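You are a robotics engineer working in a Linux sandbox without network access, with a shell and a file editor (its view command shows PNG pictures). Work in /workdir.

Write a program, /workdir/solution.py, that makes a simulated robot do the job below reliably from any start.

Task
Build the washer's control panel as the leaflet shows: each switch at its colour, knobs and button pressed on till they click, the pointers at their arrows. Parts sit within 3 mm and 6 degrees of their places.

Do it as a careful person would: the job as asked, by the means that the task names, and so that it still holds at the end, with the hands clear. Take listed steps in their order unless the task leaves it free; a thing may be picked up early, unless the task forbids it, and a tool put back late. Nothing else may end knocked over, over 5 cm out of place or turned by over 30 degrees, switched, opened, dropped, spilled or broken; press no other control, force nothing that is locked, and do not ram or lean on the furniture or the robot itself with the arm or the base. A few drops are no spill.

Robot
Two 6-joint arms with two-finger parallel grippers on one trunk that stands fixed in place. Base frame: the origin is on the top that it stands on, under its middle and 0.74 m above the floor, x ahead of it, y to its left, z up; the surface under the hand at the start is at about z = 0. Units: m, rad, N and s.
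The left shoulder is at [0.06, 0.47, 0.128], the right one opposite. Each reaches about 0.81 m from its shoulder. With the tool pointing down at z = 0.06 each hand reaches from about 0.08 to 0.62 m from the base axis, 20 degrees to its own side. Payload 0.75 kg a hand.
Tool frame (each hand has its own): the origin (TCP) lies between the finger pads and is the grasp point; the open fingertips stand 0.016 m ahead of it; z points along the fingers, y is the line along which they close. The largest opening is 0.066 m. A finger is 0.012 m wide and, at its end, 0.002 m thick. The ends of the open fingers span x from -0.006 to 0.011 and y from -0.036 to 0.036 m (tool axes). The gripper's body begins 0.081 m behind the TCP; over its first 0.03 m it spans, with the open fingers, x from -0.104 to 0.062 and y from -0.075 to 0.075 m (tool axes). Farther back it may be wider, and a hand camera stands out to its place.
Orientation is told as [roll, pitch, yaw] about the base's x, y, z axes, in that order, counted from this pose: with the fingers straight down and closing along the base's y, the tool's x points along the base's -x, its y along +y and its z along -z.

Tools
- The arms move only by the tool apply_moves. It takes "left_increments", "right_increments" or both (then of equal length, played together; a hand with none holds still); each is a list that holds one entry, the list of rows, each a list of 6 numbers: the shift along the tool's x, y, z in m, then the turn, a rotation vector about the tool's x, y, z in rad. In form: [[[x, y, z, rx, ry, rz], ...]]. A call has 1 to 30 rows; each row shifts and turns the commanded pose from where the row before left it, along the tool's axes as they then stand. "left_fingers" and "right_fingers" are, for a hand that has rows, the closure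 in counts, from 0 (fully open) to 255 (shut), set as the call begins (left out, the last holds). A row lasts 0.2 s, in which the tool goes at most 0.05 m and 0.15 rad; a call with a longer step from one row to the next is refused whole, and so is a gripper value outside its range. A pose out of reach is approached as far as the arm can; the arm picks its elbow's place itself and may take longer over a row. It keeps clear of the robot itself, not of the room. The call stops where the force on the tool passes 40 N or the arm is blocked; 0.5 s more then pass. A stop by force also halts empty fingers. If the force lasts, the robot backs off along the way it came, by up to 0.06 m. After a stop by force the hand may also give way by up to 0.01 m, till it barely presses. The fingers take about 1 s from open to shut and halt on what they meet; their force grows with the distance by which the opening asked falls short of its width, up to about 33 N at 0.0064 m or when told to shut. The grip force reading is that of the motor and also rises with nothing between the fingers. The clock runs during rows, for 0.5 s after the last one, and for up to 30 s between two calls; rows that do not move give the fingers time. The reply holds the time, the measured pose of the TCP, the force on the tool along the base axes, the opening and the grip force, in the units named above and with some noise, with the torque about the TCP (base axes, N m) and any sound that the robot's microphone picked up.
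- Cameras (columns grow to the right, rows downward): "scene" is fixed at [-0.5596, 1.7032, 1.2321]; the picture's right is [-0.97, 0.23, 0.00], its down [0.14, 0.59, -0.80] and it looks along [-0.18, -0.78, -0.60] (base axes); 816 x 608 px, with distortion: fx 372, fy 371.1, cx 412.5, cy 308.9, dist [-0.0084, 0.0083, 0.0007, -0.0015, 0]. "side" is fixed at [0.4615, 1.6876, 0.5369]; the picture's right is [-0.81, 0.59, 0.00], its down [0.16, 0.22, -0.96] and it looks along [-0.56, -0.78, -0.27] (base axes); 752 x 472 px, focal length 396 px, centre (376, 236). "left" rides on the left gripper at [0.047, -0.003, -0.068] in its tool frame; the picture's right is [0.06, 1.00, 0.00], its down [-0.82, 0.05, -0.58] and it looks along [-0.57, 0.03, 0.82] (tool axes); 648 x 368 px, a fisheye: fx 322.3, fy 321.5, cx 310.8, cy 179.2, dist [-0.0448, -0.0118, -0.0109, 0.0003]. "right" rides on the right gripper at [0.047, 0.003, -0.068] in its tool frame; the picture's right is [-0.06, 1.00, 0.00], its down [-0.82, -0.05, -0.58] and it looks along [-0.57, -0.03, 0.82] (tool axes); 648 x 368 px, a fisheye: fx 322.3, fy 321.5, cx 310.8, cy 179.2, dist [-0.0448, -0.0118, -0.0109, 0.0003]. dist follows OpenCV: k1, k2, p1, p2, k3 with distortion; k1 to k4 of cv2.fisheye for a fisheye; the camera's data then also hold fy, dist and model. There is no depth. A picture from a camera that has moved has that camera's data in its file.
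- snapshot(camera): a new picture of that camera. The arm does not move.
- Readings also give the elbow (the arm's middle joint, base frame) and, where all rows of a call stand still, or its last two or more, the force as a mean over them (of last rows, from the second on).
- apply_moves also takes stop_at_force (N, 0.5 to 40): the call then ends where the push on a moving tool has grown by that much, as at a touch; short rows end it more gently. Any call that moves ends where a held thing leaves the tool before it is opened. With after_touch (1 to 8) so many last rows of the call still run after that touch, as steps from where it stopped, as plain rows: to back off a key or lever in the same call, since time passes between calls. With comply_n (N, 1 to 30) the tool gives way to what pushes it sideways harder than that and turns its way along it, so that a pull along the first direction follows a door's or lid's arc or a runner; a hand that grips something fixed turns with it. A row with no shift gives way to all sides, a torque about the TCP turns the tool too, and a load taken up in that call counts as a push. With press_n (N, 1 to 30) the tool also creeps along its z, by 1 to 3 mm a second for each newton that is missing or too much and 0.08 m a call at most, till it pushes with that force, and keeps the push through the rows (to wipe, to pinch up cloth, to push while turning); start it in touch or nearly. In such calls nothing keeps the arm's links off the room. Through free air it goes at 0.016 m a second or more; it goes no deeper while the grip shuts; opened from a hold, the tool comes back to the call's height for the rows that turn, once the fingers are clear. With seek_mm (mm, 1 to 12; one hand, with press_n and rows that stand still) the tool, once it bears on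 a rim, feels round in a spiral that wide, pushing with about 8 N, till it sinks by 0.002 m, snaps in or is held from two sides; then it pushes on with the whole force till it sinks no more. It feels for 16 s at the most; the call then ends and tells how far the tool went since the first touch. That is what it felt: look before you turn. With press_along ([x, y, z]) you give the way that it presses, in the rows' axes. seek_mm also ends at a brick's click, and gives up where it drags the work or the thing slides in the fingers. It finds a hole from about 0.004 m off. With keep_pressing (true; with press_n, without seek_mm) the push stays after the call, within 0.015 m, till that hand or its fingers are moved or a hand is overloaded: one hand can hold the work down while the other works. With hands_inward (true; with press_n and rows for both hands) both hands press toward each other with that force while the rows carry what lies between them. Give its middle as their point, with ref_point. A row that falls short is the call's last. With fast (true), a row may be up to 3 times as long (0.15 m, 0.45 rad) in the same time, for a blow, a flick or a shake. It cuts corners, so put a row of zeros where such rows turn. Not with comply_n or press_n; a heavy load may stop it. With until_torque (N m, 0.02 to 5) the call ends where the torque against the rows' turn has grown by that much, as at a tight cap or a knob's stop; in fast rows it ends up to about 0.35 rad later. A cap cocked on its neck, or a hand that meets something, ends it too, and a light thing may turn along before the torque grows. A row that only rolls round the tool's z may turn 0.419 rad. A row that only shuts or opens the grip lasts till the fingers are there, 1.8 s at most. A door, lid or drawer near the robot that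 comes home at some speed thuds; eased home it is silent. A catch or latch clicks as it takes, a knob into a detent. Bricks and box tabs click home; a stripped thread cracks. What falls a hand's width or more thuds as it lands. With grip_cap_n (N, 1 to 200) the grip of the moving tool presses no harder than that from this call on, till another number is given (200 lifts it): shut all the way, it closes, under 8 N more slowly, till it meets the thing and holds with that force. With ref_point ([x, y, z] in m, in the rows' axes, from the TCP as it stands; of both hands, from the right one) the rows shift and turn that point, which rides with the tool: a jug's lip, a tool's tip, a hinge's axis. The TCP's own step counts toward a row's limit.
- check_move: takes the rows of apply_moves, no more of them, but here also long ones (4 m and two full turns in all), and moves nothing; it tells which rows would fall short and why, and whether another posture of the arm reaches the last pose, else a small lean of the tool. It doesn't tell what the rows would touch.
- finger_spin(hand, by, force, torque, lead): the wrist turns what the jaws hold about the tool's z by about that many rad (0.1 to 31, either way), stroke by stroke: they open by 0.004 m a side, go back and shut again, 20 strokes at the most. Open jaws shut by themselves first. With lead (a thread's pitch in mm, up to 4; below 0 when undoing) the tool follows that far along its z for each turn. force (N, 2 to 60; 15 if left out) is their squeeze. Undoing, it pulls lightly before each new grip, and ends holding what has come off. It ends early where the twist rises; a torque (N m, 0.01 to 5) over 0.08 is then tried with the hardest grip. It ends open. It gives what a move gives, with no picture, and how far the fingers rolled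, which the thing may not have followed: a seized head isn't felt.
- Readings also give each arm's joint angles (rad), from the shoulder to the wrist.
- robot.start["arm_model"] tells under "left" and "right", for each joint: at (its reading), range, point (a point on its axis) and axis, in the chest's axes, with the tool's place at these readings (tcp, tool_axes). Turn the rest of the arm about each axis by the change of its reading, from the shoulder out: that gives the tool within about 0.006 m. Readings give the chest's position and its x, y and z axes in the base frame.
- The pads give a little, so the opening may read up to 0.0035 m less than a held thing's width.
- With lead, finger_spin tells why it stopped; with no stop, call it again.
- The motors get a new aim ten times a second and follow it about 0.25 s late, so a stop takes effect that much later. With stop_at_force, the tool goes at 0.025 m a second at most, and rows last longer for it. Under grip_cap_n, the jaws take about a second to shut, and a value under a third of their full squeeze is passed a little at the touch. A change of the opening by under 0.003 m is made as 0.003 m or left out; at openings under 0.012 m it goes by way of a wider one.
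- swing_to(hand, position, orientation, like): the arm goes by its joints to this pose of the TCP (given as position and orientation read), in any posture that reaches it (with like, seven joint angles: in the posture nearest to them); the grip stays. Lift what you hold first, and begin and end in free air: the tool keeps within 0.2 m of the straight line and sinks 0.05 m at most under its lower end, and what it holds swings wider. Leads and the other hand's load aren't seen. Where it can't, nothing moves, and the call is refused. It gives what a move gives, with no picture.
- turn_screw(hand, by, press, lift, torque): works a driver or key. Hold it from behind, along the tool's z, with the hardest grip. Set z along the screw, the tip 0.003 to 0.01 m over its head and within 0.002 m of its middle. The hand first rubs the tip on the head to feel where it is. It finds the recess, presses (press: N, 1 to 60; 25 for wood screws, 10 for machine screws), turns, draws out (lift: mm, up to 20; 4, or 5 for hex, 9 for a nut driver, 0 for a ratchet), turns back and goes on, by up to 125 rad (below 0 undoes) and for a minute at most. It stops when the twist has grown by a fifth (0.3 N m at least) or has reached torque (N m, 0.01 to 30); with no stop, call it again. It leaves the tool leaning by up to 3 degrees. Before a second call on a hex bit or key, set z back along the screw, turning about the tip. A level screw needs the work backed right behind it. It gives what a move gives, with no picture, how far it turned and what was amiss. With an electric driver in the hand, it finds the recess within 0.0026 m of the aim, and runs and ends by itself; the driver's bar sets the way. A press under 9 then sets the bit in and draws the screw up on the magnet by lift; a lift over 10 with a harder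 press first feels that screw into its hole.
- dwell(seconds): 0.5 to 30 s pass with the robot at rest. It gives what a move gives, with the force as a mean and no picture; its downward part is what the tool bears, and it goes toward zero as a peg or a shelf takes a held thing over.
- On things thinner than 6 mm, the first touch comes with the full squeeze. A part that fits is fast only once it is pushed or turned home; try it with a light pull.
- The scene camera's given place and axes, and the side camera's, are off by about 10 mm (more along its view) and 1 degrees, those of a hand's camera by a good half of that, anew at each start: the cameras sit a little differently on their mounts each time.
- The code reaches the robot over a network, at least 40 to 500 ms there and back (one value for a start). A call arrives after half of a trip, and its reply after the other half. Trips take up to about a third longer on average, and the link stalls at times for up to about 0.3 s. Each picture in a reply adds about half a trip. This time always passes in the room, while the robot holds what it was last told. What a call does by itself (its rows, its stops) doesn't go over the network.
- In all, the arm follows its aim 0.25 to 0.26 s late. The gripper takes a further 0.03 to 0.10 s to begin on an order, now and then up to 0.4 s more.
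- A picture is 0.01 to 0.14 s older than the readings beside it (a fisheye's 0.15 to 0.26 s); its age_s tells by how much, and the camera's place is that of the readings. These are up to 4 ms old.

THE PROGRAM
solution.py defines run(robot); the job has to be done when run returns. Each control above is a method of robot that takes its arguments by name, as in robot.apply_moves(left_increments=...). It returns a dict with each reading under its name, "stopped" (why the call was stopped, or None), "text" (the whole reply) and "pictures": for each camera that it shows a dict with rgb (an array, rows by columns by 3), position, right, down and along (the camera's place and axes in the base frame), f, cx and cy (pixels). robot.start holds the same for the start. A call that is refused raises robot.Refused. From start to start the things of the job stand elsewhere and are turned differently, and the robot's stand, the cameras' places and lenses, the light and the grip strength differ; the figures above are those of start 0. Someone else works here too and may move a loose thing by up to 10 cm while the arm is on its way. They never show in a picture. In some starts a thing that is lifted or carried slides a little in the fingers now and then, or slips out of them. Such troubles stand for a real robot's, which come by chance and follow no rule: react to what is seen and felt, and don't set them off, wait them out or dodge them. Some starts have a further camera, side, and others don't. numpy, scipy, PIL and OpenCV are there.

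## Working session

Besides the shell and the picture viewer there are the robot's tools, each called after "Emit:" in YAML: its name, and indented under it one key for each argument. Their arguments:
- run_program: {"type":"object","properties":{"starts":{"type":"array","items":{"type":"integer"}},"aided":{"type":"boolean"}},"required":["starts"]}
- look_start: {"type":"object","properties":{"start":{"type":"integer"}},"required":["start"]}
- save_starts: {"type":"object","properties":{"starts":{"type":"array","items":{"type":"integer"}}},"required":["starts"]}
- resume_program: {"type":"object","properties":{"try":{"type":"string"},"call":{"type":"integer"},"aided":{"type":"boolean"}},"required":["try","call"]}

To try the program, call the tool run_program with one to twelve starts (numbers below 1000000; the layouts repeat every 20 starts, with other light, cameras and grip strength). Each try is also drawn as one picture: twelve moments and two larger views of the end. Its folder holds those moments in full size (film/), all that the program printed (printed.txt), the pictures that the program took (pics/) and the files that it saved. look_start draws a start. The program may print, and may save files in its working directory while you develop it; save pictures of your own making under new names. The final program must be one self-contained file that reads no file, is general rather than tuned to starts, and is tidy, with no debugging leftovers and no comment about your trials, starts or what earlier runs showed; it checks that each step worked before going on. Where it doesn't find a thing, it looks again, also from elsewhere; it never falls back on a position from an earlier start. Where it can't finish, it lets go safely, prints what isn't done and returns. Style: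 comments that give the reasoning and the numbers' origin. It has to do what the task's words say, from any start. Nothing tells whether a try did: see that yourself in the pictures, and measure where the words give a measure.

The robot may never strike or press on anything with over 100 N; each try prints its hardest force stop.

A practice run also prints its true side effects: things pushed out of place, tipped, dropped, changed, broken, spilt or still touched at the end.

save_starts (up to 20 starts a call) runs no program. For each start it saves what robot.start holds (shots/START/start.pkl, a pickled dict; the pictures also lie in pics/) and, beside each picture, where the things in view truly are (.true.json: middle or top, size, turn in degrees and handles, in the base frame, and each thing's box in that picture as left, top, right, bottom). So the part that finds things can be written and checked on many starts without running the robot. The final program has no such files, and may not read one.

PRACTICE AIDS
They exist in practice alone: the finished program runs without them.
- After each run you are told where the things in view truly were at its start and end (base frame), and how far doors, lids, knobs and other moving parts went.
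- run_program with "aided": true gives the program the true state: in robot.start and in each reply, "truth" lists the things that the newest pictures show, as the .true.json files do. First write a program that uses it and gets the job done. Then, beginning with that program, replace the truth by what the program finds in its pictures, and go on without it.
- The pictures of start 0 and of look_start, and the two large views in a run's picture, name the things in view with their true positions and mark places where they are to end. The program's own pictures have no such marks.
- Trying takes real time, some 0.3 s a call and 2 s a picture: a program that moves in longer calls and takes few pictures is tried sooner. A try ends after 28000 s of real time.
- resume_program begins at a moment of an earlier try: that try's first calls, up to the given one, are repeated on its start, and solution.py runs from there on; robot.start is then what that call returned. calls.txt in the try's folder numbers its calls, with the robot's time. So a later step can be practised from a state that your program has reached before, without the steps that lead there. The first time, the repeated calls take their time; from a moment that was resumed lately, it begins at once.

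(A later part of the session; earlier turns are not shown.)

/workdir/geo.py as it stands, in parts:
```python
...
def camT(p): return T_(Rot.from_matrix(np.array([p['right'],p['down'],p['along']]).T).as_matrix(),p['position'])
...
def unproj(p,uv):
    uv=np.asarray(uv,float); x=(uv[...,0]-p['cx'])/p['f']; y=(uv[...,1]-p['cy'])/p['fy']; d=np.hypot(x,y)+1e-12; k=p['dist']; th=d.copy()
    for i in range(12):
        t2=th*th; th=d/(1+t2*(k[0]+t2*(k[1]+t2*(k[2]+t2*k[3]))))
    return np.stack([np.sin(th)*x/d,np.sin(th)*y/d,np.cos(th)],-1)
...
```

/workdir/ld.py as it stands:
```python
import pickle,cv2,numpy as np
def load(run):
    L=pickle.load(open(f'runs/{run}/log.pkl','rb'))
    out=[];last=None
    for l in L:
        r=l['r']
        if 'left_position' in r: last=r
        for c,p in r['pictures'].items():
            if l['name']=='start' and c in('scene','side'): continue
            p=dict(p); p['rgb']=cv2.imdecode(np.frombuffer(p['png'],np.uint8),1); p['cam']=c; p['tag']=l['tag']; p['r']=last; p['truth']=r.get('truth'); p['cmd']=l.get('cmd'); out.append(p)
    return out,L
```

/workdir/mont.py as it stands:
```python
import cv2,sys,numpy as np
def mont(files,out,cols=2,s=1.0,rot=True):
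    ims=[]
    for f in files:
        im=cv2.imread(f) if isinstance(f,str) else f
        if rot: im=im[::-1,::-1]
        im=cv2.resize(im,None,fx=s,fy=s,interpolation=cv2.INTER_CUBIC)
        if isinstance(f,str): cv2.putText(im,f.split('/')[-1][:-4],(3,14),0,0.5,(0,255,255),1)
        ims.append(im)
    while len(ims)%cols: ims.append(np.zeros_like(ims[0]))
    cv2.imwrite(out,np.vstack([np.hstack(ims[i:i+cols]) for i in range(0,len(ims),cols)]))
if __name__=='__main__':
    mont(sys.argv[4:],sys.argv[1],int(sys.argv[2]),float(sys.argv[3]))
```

View /workdir/v/a.png

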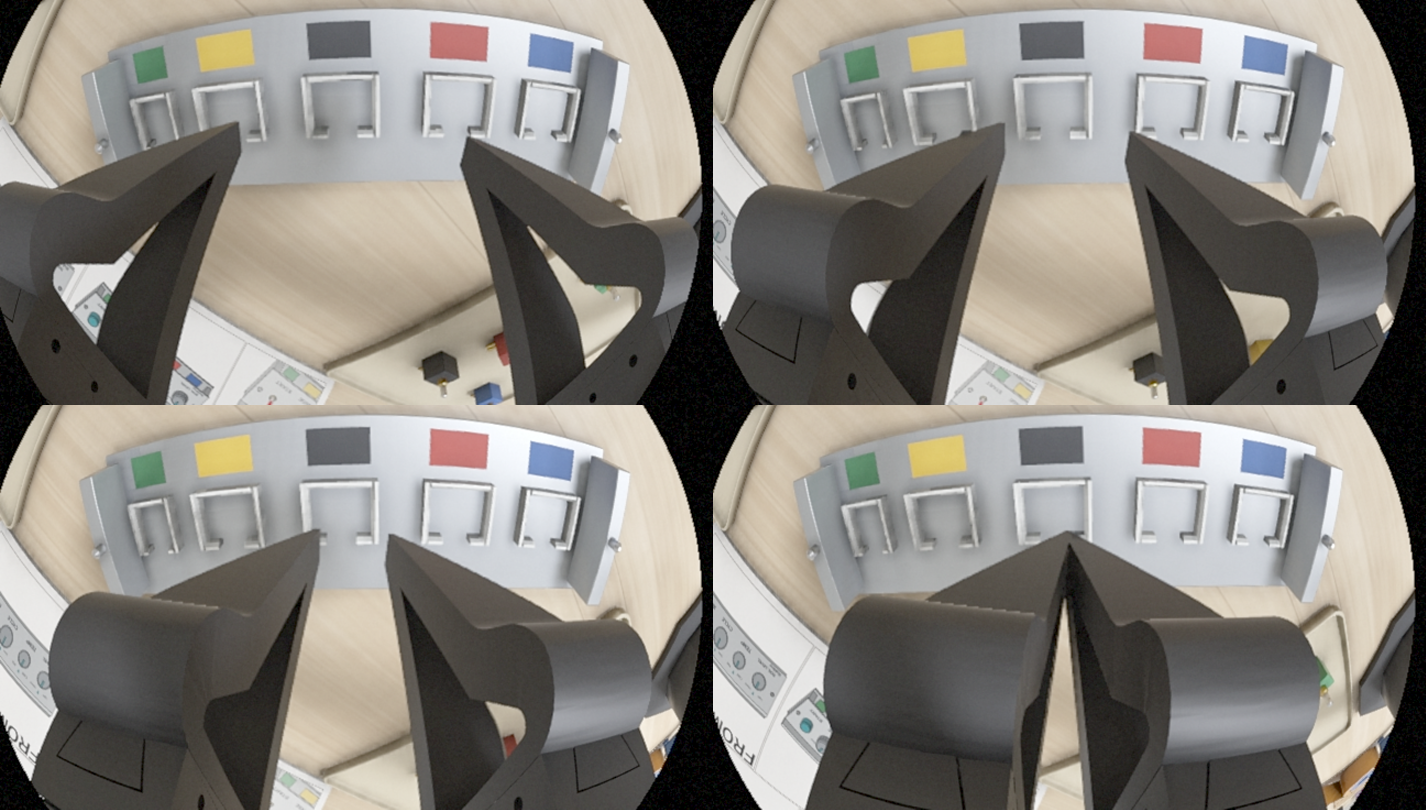

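```bash
cd /workdir; cat > fing0.py <<'E'
from ld import *; from geo import *
np.set_printoptions(precision=1,suppress=True,linewidth=170)
P,L=load('003_start9')
V={p['tag']:p for p in P if p['tag'].startswith('fing')}
def toolT(r,h): return T_(Rot.from_euler('xyz',r[h+'_orientation']).as_matrix()@np.diag([-1.,1,-1]),r[h+'_position'])
p=V['fing0']; Ttc=inv(toolT(p['r'],'left'))@camT(p); print(Ttc[:3,3]*1e3,Ttc[:3,:3].round(3).tolist())
W={'fing0':.0656,'fing120':.035,'fing180':.019,'fing255':0.0}
off={'fing0':(0,0),'fing120':(713,0),'fing180':(0,405),'fing255':(713,405)}
pts={'A-':{'fing0':(238,122),'fing120':(1005,123),'fing180':(320,530),'fing255':(1069,531)},
'B-':{'fing0':(241,157),'fing120':(1005,158),'fing180':(319,564)},
'A+':{'fing0':(467,137),'fing120':(1129,131),'fing180':(387,534)},
'B+':{'fing0':(461,164),'fing120':(1125,163),'fing180':(385,567)},
'hole-':{'fing0':(216,171),'fing120':(988,176),'fing180':(306,586)},
'k-':{'fing0':(116,263),'fing120':(910,279),'fing180':(250,692)},
'screw-':{'fing0':(56,345),'fing120':(852,380),'fing180':(203,803)},
'knuckleout-':{'fing120':(733,250),'fing180':(53,668),'fing255':(824,682)},
'knuckletop-':{'fing120':(770,184),'fing180':(95,593),'fing255':(868,597)},
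}
for n,d in pts.items():
    sg=-1 if n[-1]=='-' else 1
    A=np.zeros((3,3));b=np.zeros(3)
    for k,uv in d.items():
        r=Ttc[:3,:3]@unproj(p,(np.array(uv)-off[k]+0.5)/1.1-0.5); o=Ttc[:3,3]-[0,sg*W[k]/2,0]
        M=np.eye(3)-np.outer(r,r);A+=M;b+=M@o
    print(n,np.linalg.solve(A,b)*1e3)
E
python3 fing0.py; python3 -c "
import pickle,numpy as np
from mont import mont
ims=[]
for s in range(0,20):
    d=pickle.load(open(f'shots/{s}/start.pkl','rb'))
    ims.append(d['pictures']['left' if s%2 else 'right']['rgb'][...,::-1])
    print(s,[ (round(p['f']),round(p['cx']),round(p['cy']),p['dist'].round(3).tolist(),p['rgb'].shape[:2]) for c,p in d['pictures'].items() if c in('left',)], d['pictures']['left']['f']==d['pictures']['right']['f'])
mont(ims,'v/a.png',4,0.55,rot=False)
"
```

```text
[ 46.7  -1.4 -68.8] [[0.06, -0.817, -0.573], [0.998, 0.05, 0.034], [0.0, -0.574, 0.819]]
A- [ 8.3  4.6 20.1]
B- [-3.2  4.5 20.9]
A+ [ 8.8  3.5 18.3]
B+ [-1.4  4.3 19.2]
hole- [0.9 2.3 4.1]
k- [  9.   -2.5 -37.3]
screw- [ 11.5  -4.4 -56.3]
knuckleout- [ 23.6 -22.  -50.9]
knuckletop- [ 26.  -20.8 -39.9]
0 [(322, 311, 179, [-0.045, -0.012, -0.011, 0.0], (368, 648))] True
1 [(322, 311, 179, [-0.045, -0.012, -0.011, 0.0], (368, 648))] True
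2 [(322, 311, 179, [-0.045, -0.012, -0.011, 0.0], (368, 648))] True
3 [(322, 311, 179, [-0.045, -0.012, -0.011, 0.0], (368, 648))] True
4 [(322, 311, 179, [-0.045, -0.012, -0.011, 0.0], (368, 648))] True
5 [(322, 311, 179, [-0.045, -0.012, -0.011, 0.0], (368, 648))] True
6 [(322, 311, 179, [-0.045, -0.012, -0.011, 0.0], (368, 648))] True
7 [(322, 311, 179, [-0.045, -0.012, -0.011, 0.0], (368, 648))] True
8 [(322, 311, 179, [-0.045, -0.012, -0.011, 0.0], (368, 648))] True
9 [(322, 311, 179, [-0.045, -0.012, -0.011, 0.0], (368, 648))] True
10 [(322, 311, 179, [-0.045, -0.012, -0.011, 0.0], (368, 648))] True
11 [(322, 311, 179, [-0.045, -0.012, -0.011, 0.0], (368, 648))] True
12 [(322, 311, 179, [-0.045, -0.012, -0.011, 0.0], (368, 648))] True
13 [(322, 311, 179, [-0.045, -0.012, -0.011, 0.0], (368, 648))] True
14 [(322, 311, 179, [-0.045, -0.012, -0.011, 0.0], (368, 648))] True
15 [(322, 311, 179, [-0.045, -0.012, -0.011, 0.0], (368, 648))] True
16 [(322, 311, 179, [-0.045, -0.012, -0.011, 0.0], (368, 648))] True
17 [(322, 311, 179, [-0.045, -0.012, -0.011, 0.0], (368, 648))] True
18 [(322, 311, 179, [-0.045, -0.012, -0.011, 0.0], (368, 648))] True
19 [(322, 311, 179, [-0.045, -0.012, -0.011, 0.0], (368, 648))] True
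```

View /workdir/v/a.png

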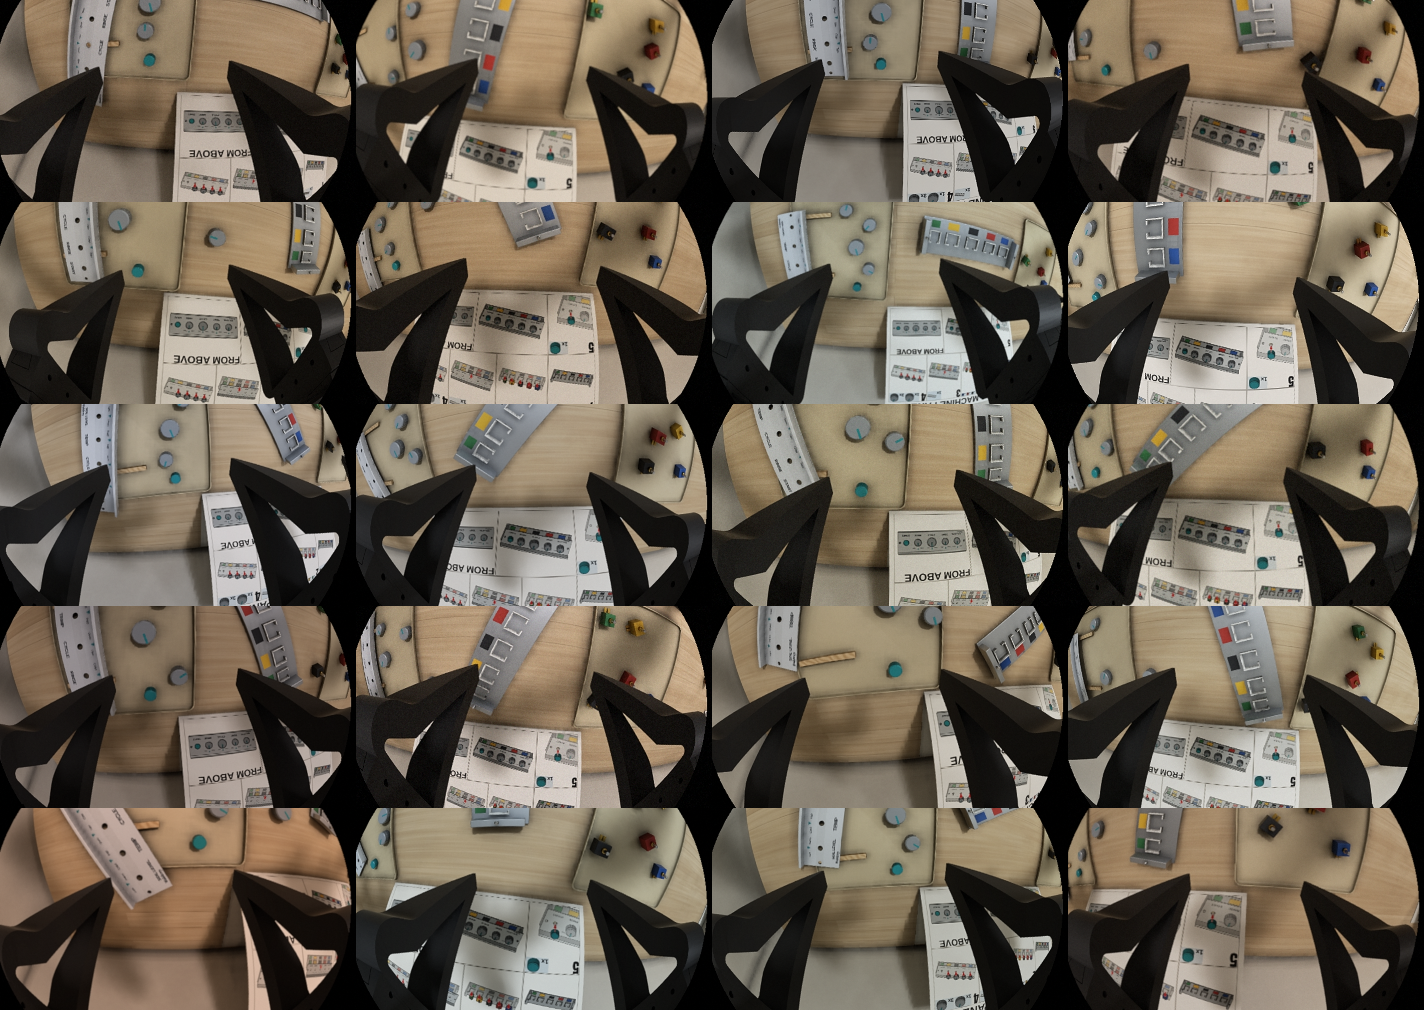

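```bash
cd /workdir; mkdir -p src; cat > src/10_geometry.py <<'E'
import cv2
import numpy as np
from scipy.optimize import least_squares
from scipy.spatial import ConvexHull
from scipy.spatial.transform import Rotation

MM = 1e-3
DEG = np.pi / 180
X, Y, Z = np.eye(3)


# ---------------------------------------------------------------------------
# Frames: 4 x 4 matrices. a_b maps coordinates in frame b to frame a.
# ---------------------------------------------------------------------------

def rot(vector):
    return Rotation.from_rotvec(vector).as_matrix()


def rotvec(matrix):
    return Rotation.from_matrix(matrix[:3, :3]).as_rotvec()


def frame(position=(0, 0, 0), axes=np.eye(3)):
    result = np.eye(4)
    result[:3, :3] = axes
    result[:3, 3] = position
    return result


def upright(position, yaw=0.0):
    return frame(position, rot(Z * yaw))


def inverse(pose):
    return frame(-pose[:3, :3].T @ pose[:3, 3], pose[:3, :3].T)


def carry(pose, points):
    return np.asarray(points, float) @ pose[:3, :3].T + pose[:3, 3]


def nudged(pose, twist):
    """The pose shifted and turned along its own axes."""
    return pose @ frame(twist[:3], rot(twist[3:]))


def twist_between(pose, other):
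    """The twist for which nudged(pose, twist) is other."""
    step = inverse(pose) @ other
    return np.r_[step[:3, 3], rotvec(step)]


def yaw_of(pose):
    return np.arctan2(pose[1, 0] - pose[0, 1], pose[0, 0] + pose[1, 1])


def wrap(angle, period=2 * np.pi):
    return (angle + period / 2) % period - period / 2


def unit(vectors):
    vectors = np.asarray(vectors, float)
    return vectors / (np.linalg.norm(vectors, axis=-1, keepdims=True) + 1e-12)


def weights(shift_mm, turn_deg):
    """Information matrix of a pose that is known to so many mm and degrees along its axes."""
    sigma = np.r_[np.broadcast_to(shift_mm, 3) * MM, np.broadcast_to(turn_deg, 3) * DEG]
    return np.diag(sigma ** -2.0)


E
cat > src/20_shapes.py <<'E'
# ---------------------------------------------------------------------------
# Shapes: what a part's edges look like from a given side
# ---------------------------------------------------------------------------

# A cue is a mix of the white-balanced red, green and blue that is greater inside a
# part than around it. The mixes are near zero on beige and wood, so shadows hardly show.
CUES = {
    "any": (0, 0, 0),
    "red": (0.9, -1.1, 0),
    "green": (-1.2, 1.2, 0),
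    "blue": (-0.4, -0.4, 0.9),
    "yellow": (0.35, 0.35, -0.95),
    "teal": (-1.0, 0.5, 0.5),
    "grey": (-1.3, -0.3, 2.0),
    "black": (-0.33, -0.34, -0.33),
    "white": (0.33, 0.34, 0.33),
}
CUE_INDEX = {name: index for index, name in enumerate(CUES)}
CUE_MIX = np.array(list(CUES.values()), np.float32)


class Shape:
    """Edge points with the two faces that meet there, and convex solids that hide things.

    Lengths are given in mm and kept in m. An edge counts where it is an outline (one of its
    faces is seen) and, if it is sharp, also where both are.
    """

    def __init__(self, spacing=1.5):
        self.spacing = spacing
        self.rows = []
        self.solids = []

    def point(self, place, face, other, cue, sharp):
        self.rows.append([*place, *unit(face), *unit(other), CUE_INDEX[cue], sharp])

    def edge(self, start, end, face, other, cue, sharp=True, count=None):
        start, end = np.array(start, float), np.array(end, float)
        length = np.linalg.norm(end - start)
        # Corners are blurred round, so the points keep 0.8 mm away from them.
        spare = min(0.8 / length, 0.4)
        count = count or max(2, round(length / self.spacing))
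        for share in np.linspace(spare, 1 - spare, count):
            self.point(start + share * (end - start), face, other, cue, sharp)

    def mark(self, corners, z, cue, count=None):
        """A flat patch of colour on a top face; its corners run anticlockwise."""
        for start, end in zip(corners, corners[1:] + corners[:1]):
            out = 0.01 * unit([end[1] - start[1], start[0] - end[0], 0])
            self.edge([*start, z], [*end, z], Z + out, -Z + out, cue, count=count)

    def spot(self, middle, radius, z, cue, count=16):
        """A round mark or hole in a top face."""
        for angle in np.arange(count) * 2 * np.pi / count:
            out = rot(Z * angle) @ X
            self.point([*middle, z] + radius * out, Z + 0.01 * out, -Z + 0.01 * out, cue, True)

    def solid(self, corners):
        planes = np.unique(ConvexHull(np.array(corners) * MM).equations.round(7), axis=0)
        self.solids.append(planes)

    def block(self, low, high):
        self.solid([[x, y, z] for x in (low[0], high[0]) for y in (low[1], high[1])
                    for z in (low[2], high[2])])

    def box(self, low, high, cue, foot=True, count=None):
        self.block(low, high)
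        bounds = np.array([low, high], float)
        for along in range(3):
            first, second = (along + 1) % 3, (along + 2) % 3
            for i in (0, 1):
                for j in (0, 1):
                    ends = bounds.copy()
                    ends[:, first], ends[:, second] = bounds[i, first], bounds[j, second]
                    if foot or ends[:, 2].max() > low[2]:
                        self.edge(*ends, np.eye(3)[first] * (2 * i - 1),
                                  np.eye(3)[second] * (2 * j - 1), cue, count=count)

    def rim(self, middle, radius, z, face, cue, count, sharp=True):
        for angle in np.arange(count) * 2 * np.pi / count:
            out = rot(Z * angle) @ X
            self.point([*middle, z] + radius * out, out, face, cue, sharp)

    def barrel(self, middle, radii, heights, cue, count):
        """The side of an upright cylinder or cone, as 36 flats of which only the outline counts."""
        slope = (radii[0] - radii[1]) / (heights[1] - heights[0])
        corners = []
        for angle in np.arange(36) * 10 * DEG:
            out = rot(Z * angle) @ X
            ends = [[*middle, z] + r * out for r, z in zip(radii, heights)]
            faces = [rot(Z * (angle + side * 5 * DEG)) @ [1, 0, slope] for side in (-1, 1)]
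            if count:
                self.edge(*ends, *faces, cue, sharp=False, count=count)
            corners += ends
        self.solid(np.reshape(corners, (36, 2, 3))[::3].reshape(-1, 3))

    def done(self):
        rows = np.array(self.rows).reshape(-1, 11)
        self.points, self.face, self.other = rows[:, :3] * MM, rows[:, 3:6], rows[:, 6:9]
        self.cue, self.sharp = rows[:, 9].astype(int), rows[:, 10] > 0
        self.tangent = unit(np.cross(self.face, self.other))
        self.outward = unit(self.face + self.other)
        return self


def hidden(eye, points, solids, grow):
    """Which points a convex solid, grown by so much, hides from the eye (all in one frame)."""
    result = np.zeros(len(points), bool)
    rays = points - eye
    for planes in solids:
        start = planes[:, :3] @ eye + planes[:, 3] - grow
        rate = rays @ planes[:, :3].T
        crossing = -start / np.where(np.abs(rate) < 1e-12, 1e-12, rate)
        enters = np.where(rate < 0, crossing, 0).max(axis=1)
        leaves = np.where(rate >= 0, crossing, 1).min(axis=1)
        result |= enters < np.minimum(leaves, 1)
    return result


E
cat > src/40_edges.py <<'E'
# ---------------------------------------------------------------------------
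# Fitting a shape to the edges in a picture
# ---------------------------------------------------------------------------

class Lens:
    """OpenCV's fisheye model."""

    def __init__(self, picture):
        self.focal = np.array([picture["f"], picture["fy"]])
        self.centre = np.array([picture["cx"], picture["cy"]])
        self.k = np.array(picture["dist"])

    def stretch(self, angle):
        square = angle * angle
        return 1 + square * (self.k[0] + square * (self.k[1] + square * (self.k[2] + square * self.k[3])))

    def pixels(self, points):
        aside = np.hypot(points[..., 0], points[..., 1]) + 1e-12
        # The model folds back beyond 1.3 rad, which lies outside the picture.
        angle = np.minimum(np.arctan2(aside, points[..., 2]), 1.3)
        return points[..., :2] * (angle * self.stretch(angle) / aside)[..., None] * self.focal + self.centre

    def rays(self, pixels):
        flat = (np.asarray(pixels, float) - self.centre) / self.focal
        radius = np.linalg.norm(flat, axis=-1) + 1e-12
        angle = radius
        for _ in range(12):
            angle = np.minimum(radius / self.stretch(angle), 1.3)
        return np.concatenate([flat * (np.sin(angle) / radius)[..., None], np.cos(angle)[..., None]], -1)


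class Image:
    """A hand camera's picture, with the things that are known to stand in its way."""

    def __init__(self, picture, balance=1.0):
        self.lens = Lens(picture)
        self.rgb = (picture["rgb"] * balance).astype(np.float32)
        self.smooth = cv2.GaussianBlur(self.rgb, (0, 0), 0.7)
        self.screens = []

    def inside(self, pixels, margin=3):
        height, width = self.rgb.shape[:2]
        # The lens's image circle has a radius of about 322 px.
        return ((np.linalg.norm(pixels - self.lens.centre, axis=-1) < 305 - margin)
                & (pixels[..., 0] > margin) & (pixels[..., 0] < width - 1 - margin)
                & (pixels[..., 1] > margin) & (pixels[..., 1] < height - 1 - margin))

    def clear(self, points, screens=()):
        """Which points (camera frame) lie in the picture and behind no screen (pose, shape, margin)."""
        seen = self.inside(self.lens.pixels(points))
        for pose, shape, margin in [*self.screens, *screens]:
            back = inverse(pose)
            seen[seen] = ~hidden(back[:3, 3], carry(back, points[seen]), shape.solids, margin)
        return seen

    def sample(self, pixels):
        grid = pixels.reshape(-1, 1, 2).astype(np.float32)
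        # remap takes at most 32767 rows at a time.
        parts = [cv2.remap(self.smooth, grid[i:i + 30000], None, cv2.INTER_LINEAR,
                           borderMode=cv2.BORDER_REPLICATE) for i in range(0, len(grid), 30000)]
        return np.concatenate(parts or [np.zeros(0)]).reshape(*pixels.shape[:-1], 3)


class Outline:
    """The edge points of a shape that the camera sees at a pose, and the picture across them."""

    def __init__(self, image, shape, pose, screens=()):
        self.image = image
        eye = inverse(pose)[:3, 3]
        toward = unit(eye - shape.points)
        facing = np.stack([(toward * shape.face).sum(1), (toward * shape.other).sum(1)])
        both = facing.min(0) > 0
        # A face that is seen almost edge-on puts two edges too close to tell apart.
        index = np.flatnonzero((facing.max(0) > 0) & (~both | shape.sharp & (facing.min(0) > 0.12)))
        index = index[image.clear(carry(pose, shape.points[index]), screens)]
        index = index[~hidden(eye, shape.points[index], shape.solids, -0.3 * MM)]
        self.index = index
        self.points = shape.points[index]
        self.cue = np.where(both[index], 0, shape.cue[index])
        self.pixels = self.project(pose, self.points)
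        along = self.project(pose, self.points + 0.1 * MM * shape.tangent[index]) - self.pixels
        # Far or foreshortened points crowd together and tell less each.
        self.share = np.minimum(np.linalg.norm(along, axis=1) * 10 * shape.spacing / 3, 1)
        self.along = unit(along)
        normal = self.along[:, ::-1] * [1, -1]
        out = self.project(pose, self.points + 0.1 * MM * shape.outward[index]) - self.pixels
        self.normal = normal * np.where((normal * out).sum(1) < 0, -1, 1)[:, None]

    def project(self, pose, points):
        return self.image.lens.pixels(carry(pose, points))

    def contrast(self, offsets):
        """The step across each edge at these offsets (px), as a share of the local brightness."""
        middle = self.pixels[:, None] + offsets[None, :, None] * self.normal[:, None]
        sides = [sum(self.image.sample(middle + side * self.normal[:, None] + slide * self.along[:, None])
                     for slide in (-1.2, 0, 1.2)) / 3 for side in (-1, 1)]
        step = sides[0] - sides[1]
        cued = np.einsum("nkc,nc->nk", step, CUE_MIX[self.cue])
        step = np.where(self.cue[:, None] == 0, np.linalg.norm(step, axis=2) / 1.7, cued)
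        light = (sides[0] + sides[1]).mean(axis=(1, 2)) / 2
        return step / (light[:, None] + 25)

    def search(self, reach):
        """Each point's offset to its likeliest edge within reach (px), and how far to trust it."""
        offsets = np.arange(-reach - 0.5, reach + 0.6, 0.5)
        step = self.contrast(offsets)
        inner = step[:, 1:-1]
        peak = (inner >= step[:, :-2]) & (inner > step[:, 2:]) & (inner > 0.025)
        worth = np.where(peak, np.sqrt(np.abs(inner)) / (1 + (offsets[1:-1] / reach) ** 2), 0)
        best = worth.argmax(axis=1) + 1
        rows = np.arange(len(best))
        before, top, after = step[rows, best - 1], step[rows, best], step[rows, best + 1]
        between = np.clip((before - after) / (2 * (before - 2 * top + after) - 1e-9), -1, 1)
        trust = np.where(peak.any(axis=1), np.minimum(top / 0.1, 1), 0)
        return offsets[best] + 0.5 * between, trust * self.share

    def jacobian(self, pose):
        """How far each point moves along its normal as the pose is nudged."""
        moved = [self.project(nudged(pose, 1e-5 * axis), self.points) for axis in np.eye(6)]
        return np.stack([((pixels - self.pixels) * self.normal).sum(1) for pixels in moved], 1) / 1e-5


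class Fit:
    """A shape's pose in the camera frame, drawn to the picture's edges and held by a prior.

    match is the share of the expected edges that was found, size how much edge that is, and
    information what the picture alone tells about the pose.
    """

    def __init__(self, image, shape, pose, prior, prior_weights, reaches=(8, 5, 3, 2, 2), screens=()):
        self.pose, self.match, self.size = pose, 0.0, 0.0
        self.information = np.zeros((6, 6))
        for reach in reaches:
            outline = Outline(image, shape, self.pose, screens)
            if len(outline.points) < 8:
                self.match = self.size = 0.0
                return
            offset, trust = outline.search(reach)
            jacobian = outline.jacobian(self.pose)
            away = twist_between(self.pose, prior)
            twist = np.zeros(6)
            # Neighbouring points share their errors, so each counts as 1 px off or more.
            noise = max(1.0, reach / 2.5)
            for scale in np.array([0.8, 0.5, 0.35, 0.3, 0.3]) * reach:
                left = offset - jacobian @ twist
                weight = trust / (1 + (left / scale) ** 2) ** 2 / noise ** 2
                self.information = jacobian.T * weight @ jacobian
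                twist = np.linalg.solve(self.information + prior_weights,
                                        jacobian.T @ (weight * offset) + prior_weights @ away)
            self.pose = nudged(self.pose, twist)
            self.size = (trust * np.exp(-(offset - jacobian @ twist) ** 2 / 2)).sum()
            self.match = self.size / outline.share.sum()


E
cat > lib.py <<'E'
import glob,pickle,json,sys,time
for f in sorted(glob.glob('/workdir/src/*.py')): exec(compile(open(f).read(),f,'exec'))
from ld import load
from mont import mont
np.set_printoptions(precision=2,suppress=True,linewidth=190)
def camT(p): return frame(p['position'],Rotation.from_matrix(np.array([p['right'],p['down'],p['along']]).T).as_matrix())
def toolT(r,h): return frame(r[h+'_position'],Rotation.from_euler('xyz',r[h+'_orientation']).as_matrix()@np.diag([-1.,1,-1]))
def truthT(t): return upright([t['centre'][0],t['centre'][1],t['foot_top_z'][0]],t['yaw']*DEG)
def tw(t): return np.r_[t[:3]/MM,t[3:]/DEG]
def draw(image,items,s=2,gamma=0.8,crop=None):
    im=cv2.resize((255*(np.clip(image.rgb,0,255)/255)**gamma).astype(np.uint8)[...,::-1],None,fx=s,fy=s,interpolation=cv2.INTER_CUBIC)
    for it in items:
        shape,pose=it[:2]; o=Outline(image,shape,pose,it[2] if len(it)>2 else ())
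        if not len(o.points): continue
        off,tr=o.search(2)
        for p,t,d in zip(o.pixels,tr,off):
            cv2.circle(im,tuple((((p+0.5)*s-0.5)*16).round().astype(int)),12,(0,255,0) if t>0 and abs(d)<1 else (255,0,255),-1,cv2.LINE_AA,4)
    if crop is not None: im=im[int(crop[1]*s):int(crop[3]*s),int(crop[0]*s):int(crop[2]*s)]
    return im
def rect(image,Tco,xr,yr,z,res):
    xs=np.arange(xr[0],xr[1],res); ys=np.arange(yr[1],yr[0],-res); A,B=np.meshgrid(xs,ys)
    uv=image.lens.pixels(carry(Tco,np.stack([A,B,np.full_like(A,z)],-1))).astype(np.float32)
    return np.clip(cv2.remap(image.rgb,uv[...,0],uv[...,1],cv2.INTER_CUBIC),0,255).astype(np.uint8)[...,::-1]
from geo import grid
E
cat > fing1.py <<'E'
from lib import *
for s in range(0,20,4):
    d=pickle.load(open(f'shots/{s}/start.pkl','rb'))
    for h in('left','right'):
        T=inverse(toolT(d,h))@camT(d['pictures'][h]); print(s,h,T[:3,3]/MM,rotvec(T)/DEG,d[h+'_gripper_width'])
E
python3 fing1.py
```

```text
0 left [ 46.38  -3.48 -68.81] [-28.16 -26.36  83.74] 0.066
0 right [ 46.57   2.58 -67.6 ] [-26.97 -28.43  90.26] 0.066
4 left [ 47.54  -3.78 -68.9 ] [-28.01 -26.32  83.61] 0.066
4 right [ 46.97   2.35 -67.7 ] [-26.85 -28.37  90.18] 0.066
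8 left [ 45.81  -3.1  -68.92] [-28.06 -26.51  83.59] 0.0659
8 right [ 46.77   2.83 -67.4 ] [-26.77 -28.68  90.25] 0.0659
12 left [ 47.71  -1.88 -68.73] [-28.14 -26.42  83.58] 0.066
12 right [ 47.28   3.23 -67.71] [-26.92 -28.59  90.18] 0.066
16 left [ 46.05  -3.27 -69.01] [-28.   -26.4   83.71] 0.066
16 right [ 46.27   2.85 -67.66] [-26.75 -28.47  90.32] 0.066
```

```bash
cd /workdir; cat >> fing0.py <<'E'
lines={'inner':{'fing0':((241,157),(165,405)),'fing120':((1005,158),(948,405)),'fing180':((319,564),(283,810))},
'outer':{'fing0':((238,122),(60,186)),'fing120':((1005,123),(820,192)),'fing180':((320,530),(152,597)),'fing255':((1069,531),(927,601))}}
for n,d in lines.items():
    N=[];b=[]
    for k,(u,v) in d.items():
        r=[Ttc[:3,:3]@unproj(p,(np.array(x)-off[k]+0.5)/1.1-0.5) for x in (u,v)]; o=Ttc[:3,3]+[0,W[k]/2,0]
        nn=np.cross(*r);nn/=np.linalg.norm(nn);N.append(nn);b.append(nn@o)
    N=np.array(N);b=np.array(b)
    for z in (0.02,-0.01,-0.03):
        print(n,z,np.linalg.lstsq(N[:,:2],b-N[:,2]*z,rcond=None)[0]*1e3)
E
python3 fing0.py | tail -6
```

```text
inner 0.02 [-3.7  4.4]
inner -0.01 [-10.    2.7]
inner -0.03 [-14.2   1.5]
outer 0.02 [8.3 4.7]
outer -0.01 [14.8 -8.4]
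outer -0.03 [ 19.1 -17.1]
```

```bash
cd /workdir; cat > fing2.py <<'E'
from lib import *
def fingers(w,v):
    s=Shape(); a,xi,yi,xo0,yo0,xo,yo,yt=v
    for side in(-1,1):
        def P(x,y,z): return np.array([x,side*(w/MM/2+y),z])
        def line(p,q,out,n):
            t=unit(q-p); eye=np.array([47,0,-68.])-p; eye=unit(eye-t*(eye@t)); o=np.cross(t,eye); o=o*np.sign(o@out)
            s.edge(p,q,eye+0.01*o,-eye+0.01*o,'black',count=n)
        line(P(-a,yt,16),P(a,yt,16),Z,10)
        line(P(-a,0,16),P(xi,yi,-34),-side*Y,30)
        p,q=P(xo0,yo0,16),P(xo,yo,-34); line(p,p+0.7*(q-p),X+side*Y+Z,25)
    return s.done()
v0=np.array([6,-16.8,2.9,6,0.5,16.5,21.5,0])
cams=[]
for s in range(20):
    d=pickle.load(open(f'shots/{s}/start.pkl','rb'))
    for h in('left','right'):
        p=d['pictures'][h]; T=inverse(camT(p))@toolT(d,h)
        pics=[(Image(p),d[h+'_gripper_width'])]
        if s in(0,4,9) and h=='left':
            P,L=load(f'003_start{s}')
            pics+=[(Image(q),{'fing60':.066*(1-60/255),'fing120':.066*(1-120/255),'fing180':.066*(1-180/255)}[q['tag']]) for q in P if q['tag'] in('fing60','fing120','fing180')]
        cams.append(dict(T=T,pics=pics,n=(s,h)))
W=weights(3.5,0.5)
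v=v0
for c in cams:
    im,w=c['pics'][0]; sh=fingers(w,v)
    fits=[Fit(im,sh,nudged(c['T'],np.r_[dx,dy,0,0,0,0]*MM),c['T'],W,(24,16,8,4,2,2)) for dx in(-5,0,5) for dy in(-5,0,5)]
    f=max(fits,key=lambda f:f.size); c['x']=twist_between(c['T'],f.pose); c['m']=f.match
print([round(c['m'],2) for c in cams])
for it in range(3):
    obs=[]
    for i,c in enumerate(cams):
        for im,w in c['pics']:
            o=Outline(im,fingers(w,v),nudged(c['T'],c['x'])); off,tr=o.search(3 if it else 6)
            obs.append((i,im,w,o.index,o.pixels+off[:,None]*o.normal,o.normal,np.sqrt(tr)))
    def res(x):
        v=x[:8];out=[];cache={}
        for i,im,w,idx,px,n,tr in obs:
            if w not in cache: cache[w]=fingers(w,v).points
            out.append(((im.lens.pixels(carry(nudged(cams[i]['T'],x[8+6*i:14+6*i]*[MM,MM,MM,DEG,DEG,DEG]),cache[w][idx]))-px)*n).sum(1)*tr)
        r=np.concatenate(out); r=r/np.sqrt(1+(r/0.7)**2)
        return np.r_[r*2,(x[8:].reshape(-1,6)/[3.5,3.5,3.5,.5,.5,.5]).ravel(),(v-v0)/3]
    r=least_squares(res,np.r_[v,np.concatenate([tw(c['x']) for c in cams])],max_nfev=6); v=r.x[:8]
    for i,c in enumerate(cams): c['x']=r.x[8+6*i:14+6*i]*[MM,MM,MM,DEG,DEG,DEG]
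    print(v,np.std(r.fun[:-248])/2)
A=np.array([tw(twist_between(inverse(c['T']),inverse(nudged(c['T'],c['x'])))) for c in cams]);B=np.array([tw(c['x']) for c in cams]); print(B.mean(0),B.std(0),abs(B).max(0)); print(A.std(0))
mont([draw(im,[(fingers(w,v),nudged(c['T'],c['x']))],1.1) for c in (cams[18],cams[33],cams[6]) for im,w in c['pics'][::3]],'v/a.png',2,1,rot=False)
E
time python3 fing2.py
```

```text
[np.float64(0.76), np.float64(0.71), np.float64(0.71), np.float64(0.77), np.float64(0.66), np.float64(0.72), np.float64(0.74), np.float64(0.77), np.float64(0.71), np.float64(0.8), np.float64(0.69), np.float64(0.72), np.float64(0.72), np.float64(0.78), np.float64(0.71), np.float64(0.71), np.float64(0.75), np.float64(0.72), np.float64(0.77), np.float64(0.63), np.float64(0.8), np.float64(0.71), np.float64(0.74), np.float64(0.77), np.float64(0.81), np.float64(0.72), np.float64(0.74), np.float64(0.74), np.float64(0.81), np.float64(0.62), np.float64(0.7), np.float64(0.71), np.float64(0.73), np.float64(0.71), np.float64(0.78), np.float64(0.77), np.float64(0.72), np.float64(0.72), np.float64(0.78), np.float64(0.75)]
[  1.79 -18.56   4.45   8.4    2.07  18.62  22.93  -0.22] 0.22138434771462195
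[  0.85 -18.19   4.61   9.31   2.19  19.52  22.96  -0.27] 0.18931960181057267
[  0.93 -18.29   4.63   9.26   2.25  19.44  23.12  -0.26] 0.1872821118283275
[ 0.36  0.13  0.32  0.19 -0.    0.03] [4.11 3.25 5.68 0.37 0.28 0.5 ] [10.08  7.18 12.52  0.95  0.6   1.78]
[3.21 3.67 5.96 0.28 0.44 0.43]
real	1m40.896s
user	1m44.747s
sys	0m1.055s
```

View /workdir/v/a.png

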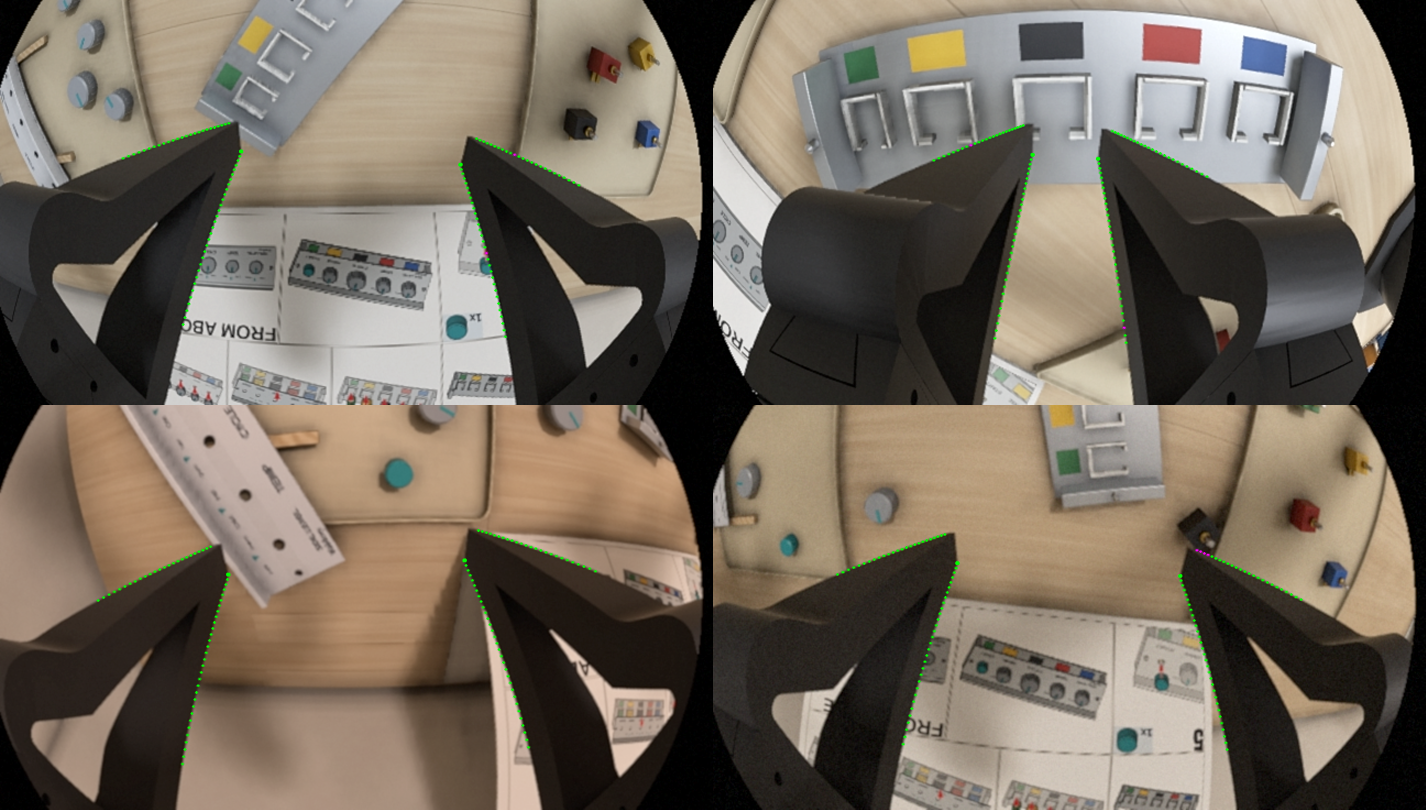

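```bash
cd /workdir; cat > col1.py <<'E'
from lib import *
def wood(rgb):
    a=rgb[::3,::3].reshape(-1,3).astype(float); a=a[a.sum(1)>150]; ch=(a[:,0]-a[:,2])/a.sum(1)
    return np.median(a[ch>np.percentile(ch,50)],0)
P,L=load('002_start0') if 0 else load('003_start4')
for p in P[::5]:
    w=wood(p['rgb']); print(p['cam'],p['tag'],w,w/w[1],p['rgb'][330:350,170:180].mean((0,1)),np.percentile(p['rgb'].mean(2),[50,90,99]))
for s in range(20):
    d=pickle.load(open(f'shots/{s}/start.pkl','rb'))
    o=[]
    for h in('left','right'):
        rgb=d['pictures'][h]['rgb']; w=wood(rgb); a=rgb.reshape(-1,3).astype(float); pa=np.median(a[a[:,2]>np.percentile(a[:,2],95)],0)
        o+=[w,w/w[1],pa/pa[1],(w/pa)/(w/pa)[1]]
    print(s,*o)
E
python3 col1.py
```

```text
right  [149. 127.  95.] [1.17 1.   0.75] [26.19 23.86 20.01] [103.33 166.33 194.33]
left  [149. 122.  88.] [1.22 1.   0.72] [ 87.98 100.72  83.32] [101.33 144.33 187.67]
left  [153. 127.  92.] [1.2  1.   0.72] [147.69 130.25  98.16] [ 99.   143.33 186.67]
left  [146. 119.  86.] [1.23 1.   0.72] [145.33 128.34  96.6 ] [ 96.67 139.33 181.33]
left  [137. 112.  81.] [1.22 1.   0.72] [128.57 114.6   86.5 ] [ 90.33 130.67 170.67]
left view [154. 128.  94.] [1.2  1.   0.73] [160.67 133.99  98.3 ] [106.33 154.   186.67]
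left view [155. 129.  94.] [1.2  1.   0.73] [178.23 168.16 151.66] [ 96.   145.   182.67]
left view [150. 126.  92.] [1.19 1.   0.73] [172.77 158.69 137.97] [ 94.33 155.33 194.  ]
left fing0 [147. 123.  90.] [1.2  1.   0.73] [148.28 131.79  96.34] [ 98.33 151.33 212.67]
0 [182. 153. 117.] [1.19 1.   0.76] [1.05 1.   0.94] [1.13 1.   0.81] [145. 121.  92.] [1.2  1.   0.76] [1.07 1.   0.93] [1.12 1.   0.81]
1 [164. 136. 101.] [1.21 1.   0.74] [1.06 1.   0.92] [1.14 1.   0.81] [151. 128.  97.] [1.18 1.   0.76] [1.05 1.   0.93] [1.13 1.   0.81]
2 [152. 134. 105.] [1.13 1.   0.78] [1.   1.   0.95] [1.13 1.   0.82] [132. 115.  92.] [1.15 1.   0.8 ] [1.02 1.   0.97] [1.13 1.   0.82]
3 [151. 124.  92.] [1.22 1.   0.74] [1.07 1.   0.93] [1.14 1.   0.8 ] [157. 128.  95.] [1.23 1.   0.74] [1.08 1.   0.92] [1.13 1.   0.8 ]
4 [159. 134.  99.] [1.19 1.   0.74] [1.05 1.   0.92] [1.13 1.   0.81] [149. 127.  95.] [1.17 1.   0.75] [1.05 1.   0.93] [1.12 1.   0.81]
5 [156. 129.  96.] [1.21 1.   0.74] [1.07 1.   0.92] [1.13 1.   0.81] [134. 120.  94.] [1.12 1.   0.78] [0.99 1.   0.97] [1.12 1.   0.81]
6 [155. 144. 113.] [1.08 1.   0.78] [0.97 1.   0.96] [1.11 1.   0.82] [151. 142. 117.] [1.06 1.   0.82] [0.97 1.   1.  ] [1.1  1.   0.83]
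7 [174. 154. 124.] [1.13 1.   0.81] [1.02 1.   0.97] [1.11 1.   0.83] [180. 160. 128.] [1.12 1.   0.8 ] [1.02 1.   0.97] [1.11 1.   0.83]
8 [156. 139. 113.] [1.12 1.   0.81] [1.01 1.   0.98] [1.11 1.   0.83] [152. 136. 114.] [1.12 1.   0.84] [1.01 1.   1.  ] [1.1  1.   0.83]
9 [154. 139. 114.] [1.11 1.   0.82] [1.01 1.   0.99] [1.1  1.   0.83] [167. 152. 126.] [1.1  1.   0.83] [1. 1. 1.] [1.09 1.   0.83]
10 [181. 165. 129.] [1.1  1.   0.78] [0.98 1.   0.98] [1.12 1.   0.8 ] [154. 135. 102.] [1.14 1.   0.76] [1.02 1.   0.93] [1.12 1.   0.81]
11 [153. 135. 103.] [1.13 1.   0.76] [1.03 1.   0.94] [1.1  1.   0.81] [132. 117.  88.] [1.13 1.   0.75] [1.01 1.   0.94] [1.12 1.   0.8 ]
12 [139. 116.  90.] [1.2  1.   0.78] [1.06 1.   0.95] [1.13 1.   0.81] [122. 100.  78.] [1.22 1.   0.78] [1.07 1.   0.95] [1.14 1.   0.82]
13 [160. 135. 105.] [1.19 1.   0.78] [1.04 1.   0.97] [1.14 1.   0.81] [137. 115.  88.] [1.19 1.   0.77] [1.05 1.   0.95] [1.14 1.   0.81]
14 [187. 162. 124.] [1.15 1.   0.77] [1.03 1.   0.94] [1.12 1.   0.81] [141. 121.  92.] [1.17 1.   0.76] [1.03 1.   0.94] [1.13 1.   0.81]
15 [157. 142. 113.] [1.11 1.   0.8 ] [1.   1.   0.98] [1.11 1.   0.82] [168. 143. 106.] [1.17 1.   0.74] [1.05 1.   0.93] [1.11 1.   0.8 ]
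16 [143. 113.  83.] [1.27 1.   0.73] [1.11 1.   0.92] [1.14 1.   0.8 ] [151. 112.  79.] [1.35 1.   0.71] [1.14 1.   0.93] [1.19 1.   0.76]
17 [158. 144. 117.] [1.1  1.   0.81] [0.98 1.   0.99] [1.12 1.   0.82] [135. 122.  97.] [1.11 1.   0.8 ] [1.01 1.   0.97] [1.1  1.   0.82]
18 [193.  159.5 119. ] [1.21 1.   0.75] [1.06 1.   0.93] [1.14 1.   0.8 ] [144. 129. 100.] [1.12 1.   0.78] [0.99 1.   0.96] [1.13 1.   0.81]
19 [151. 125.  94.] [1.21 1.   0.75] [1.06 1.   0.94] [1.14 1.   0.8 ] [170. 142. 109.] [1.2  1.   0.77] [1.06 1.   0.95] [1.13 1.   0.81]
```

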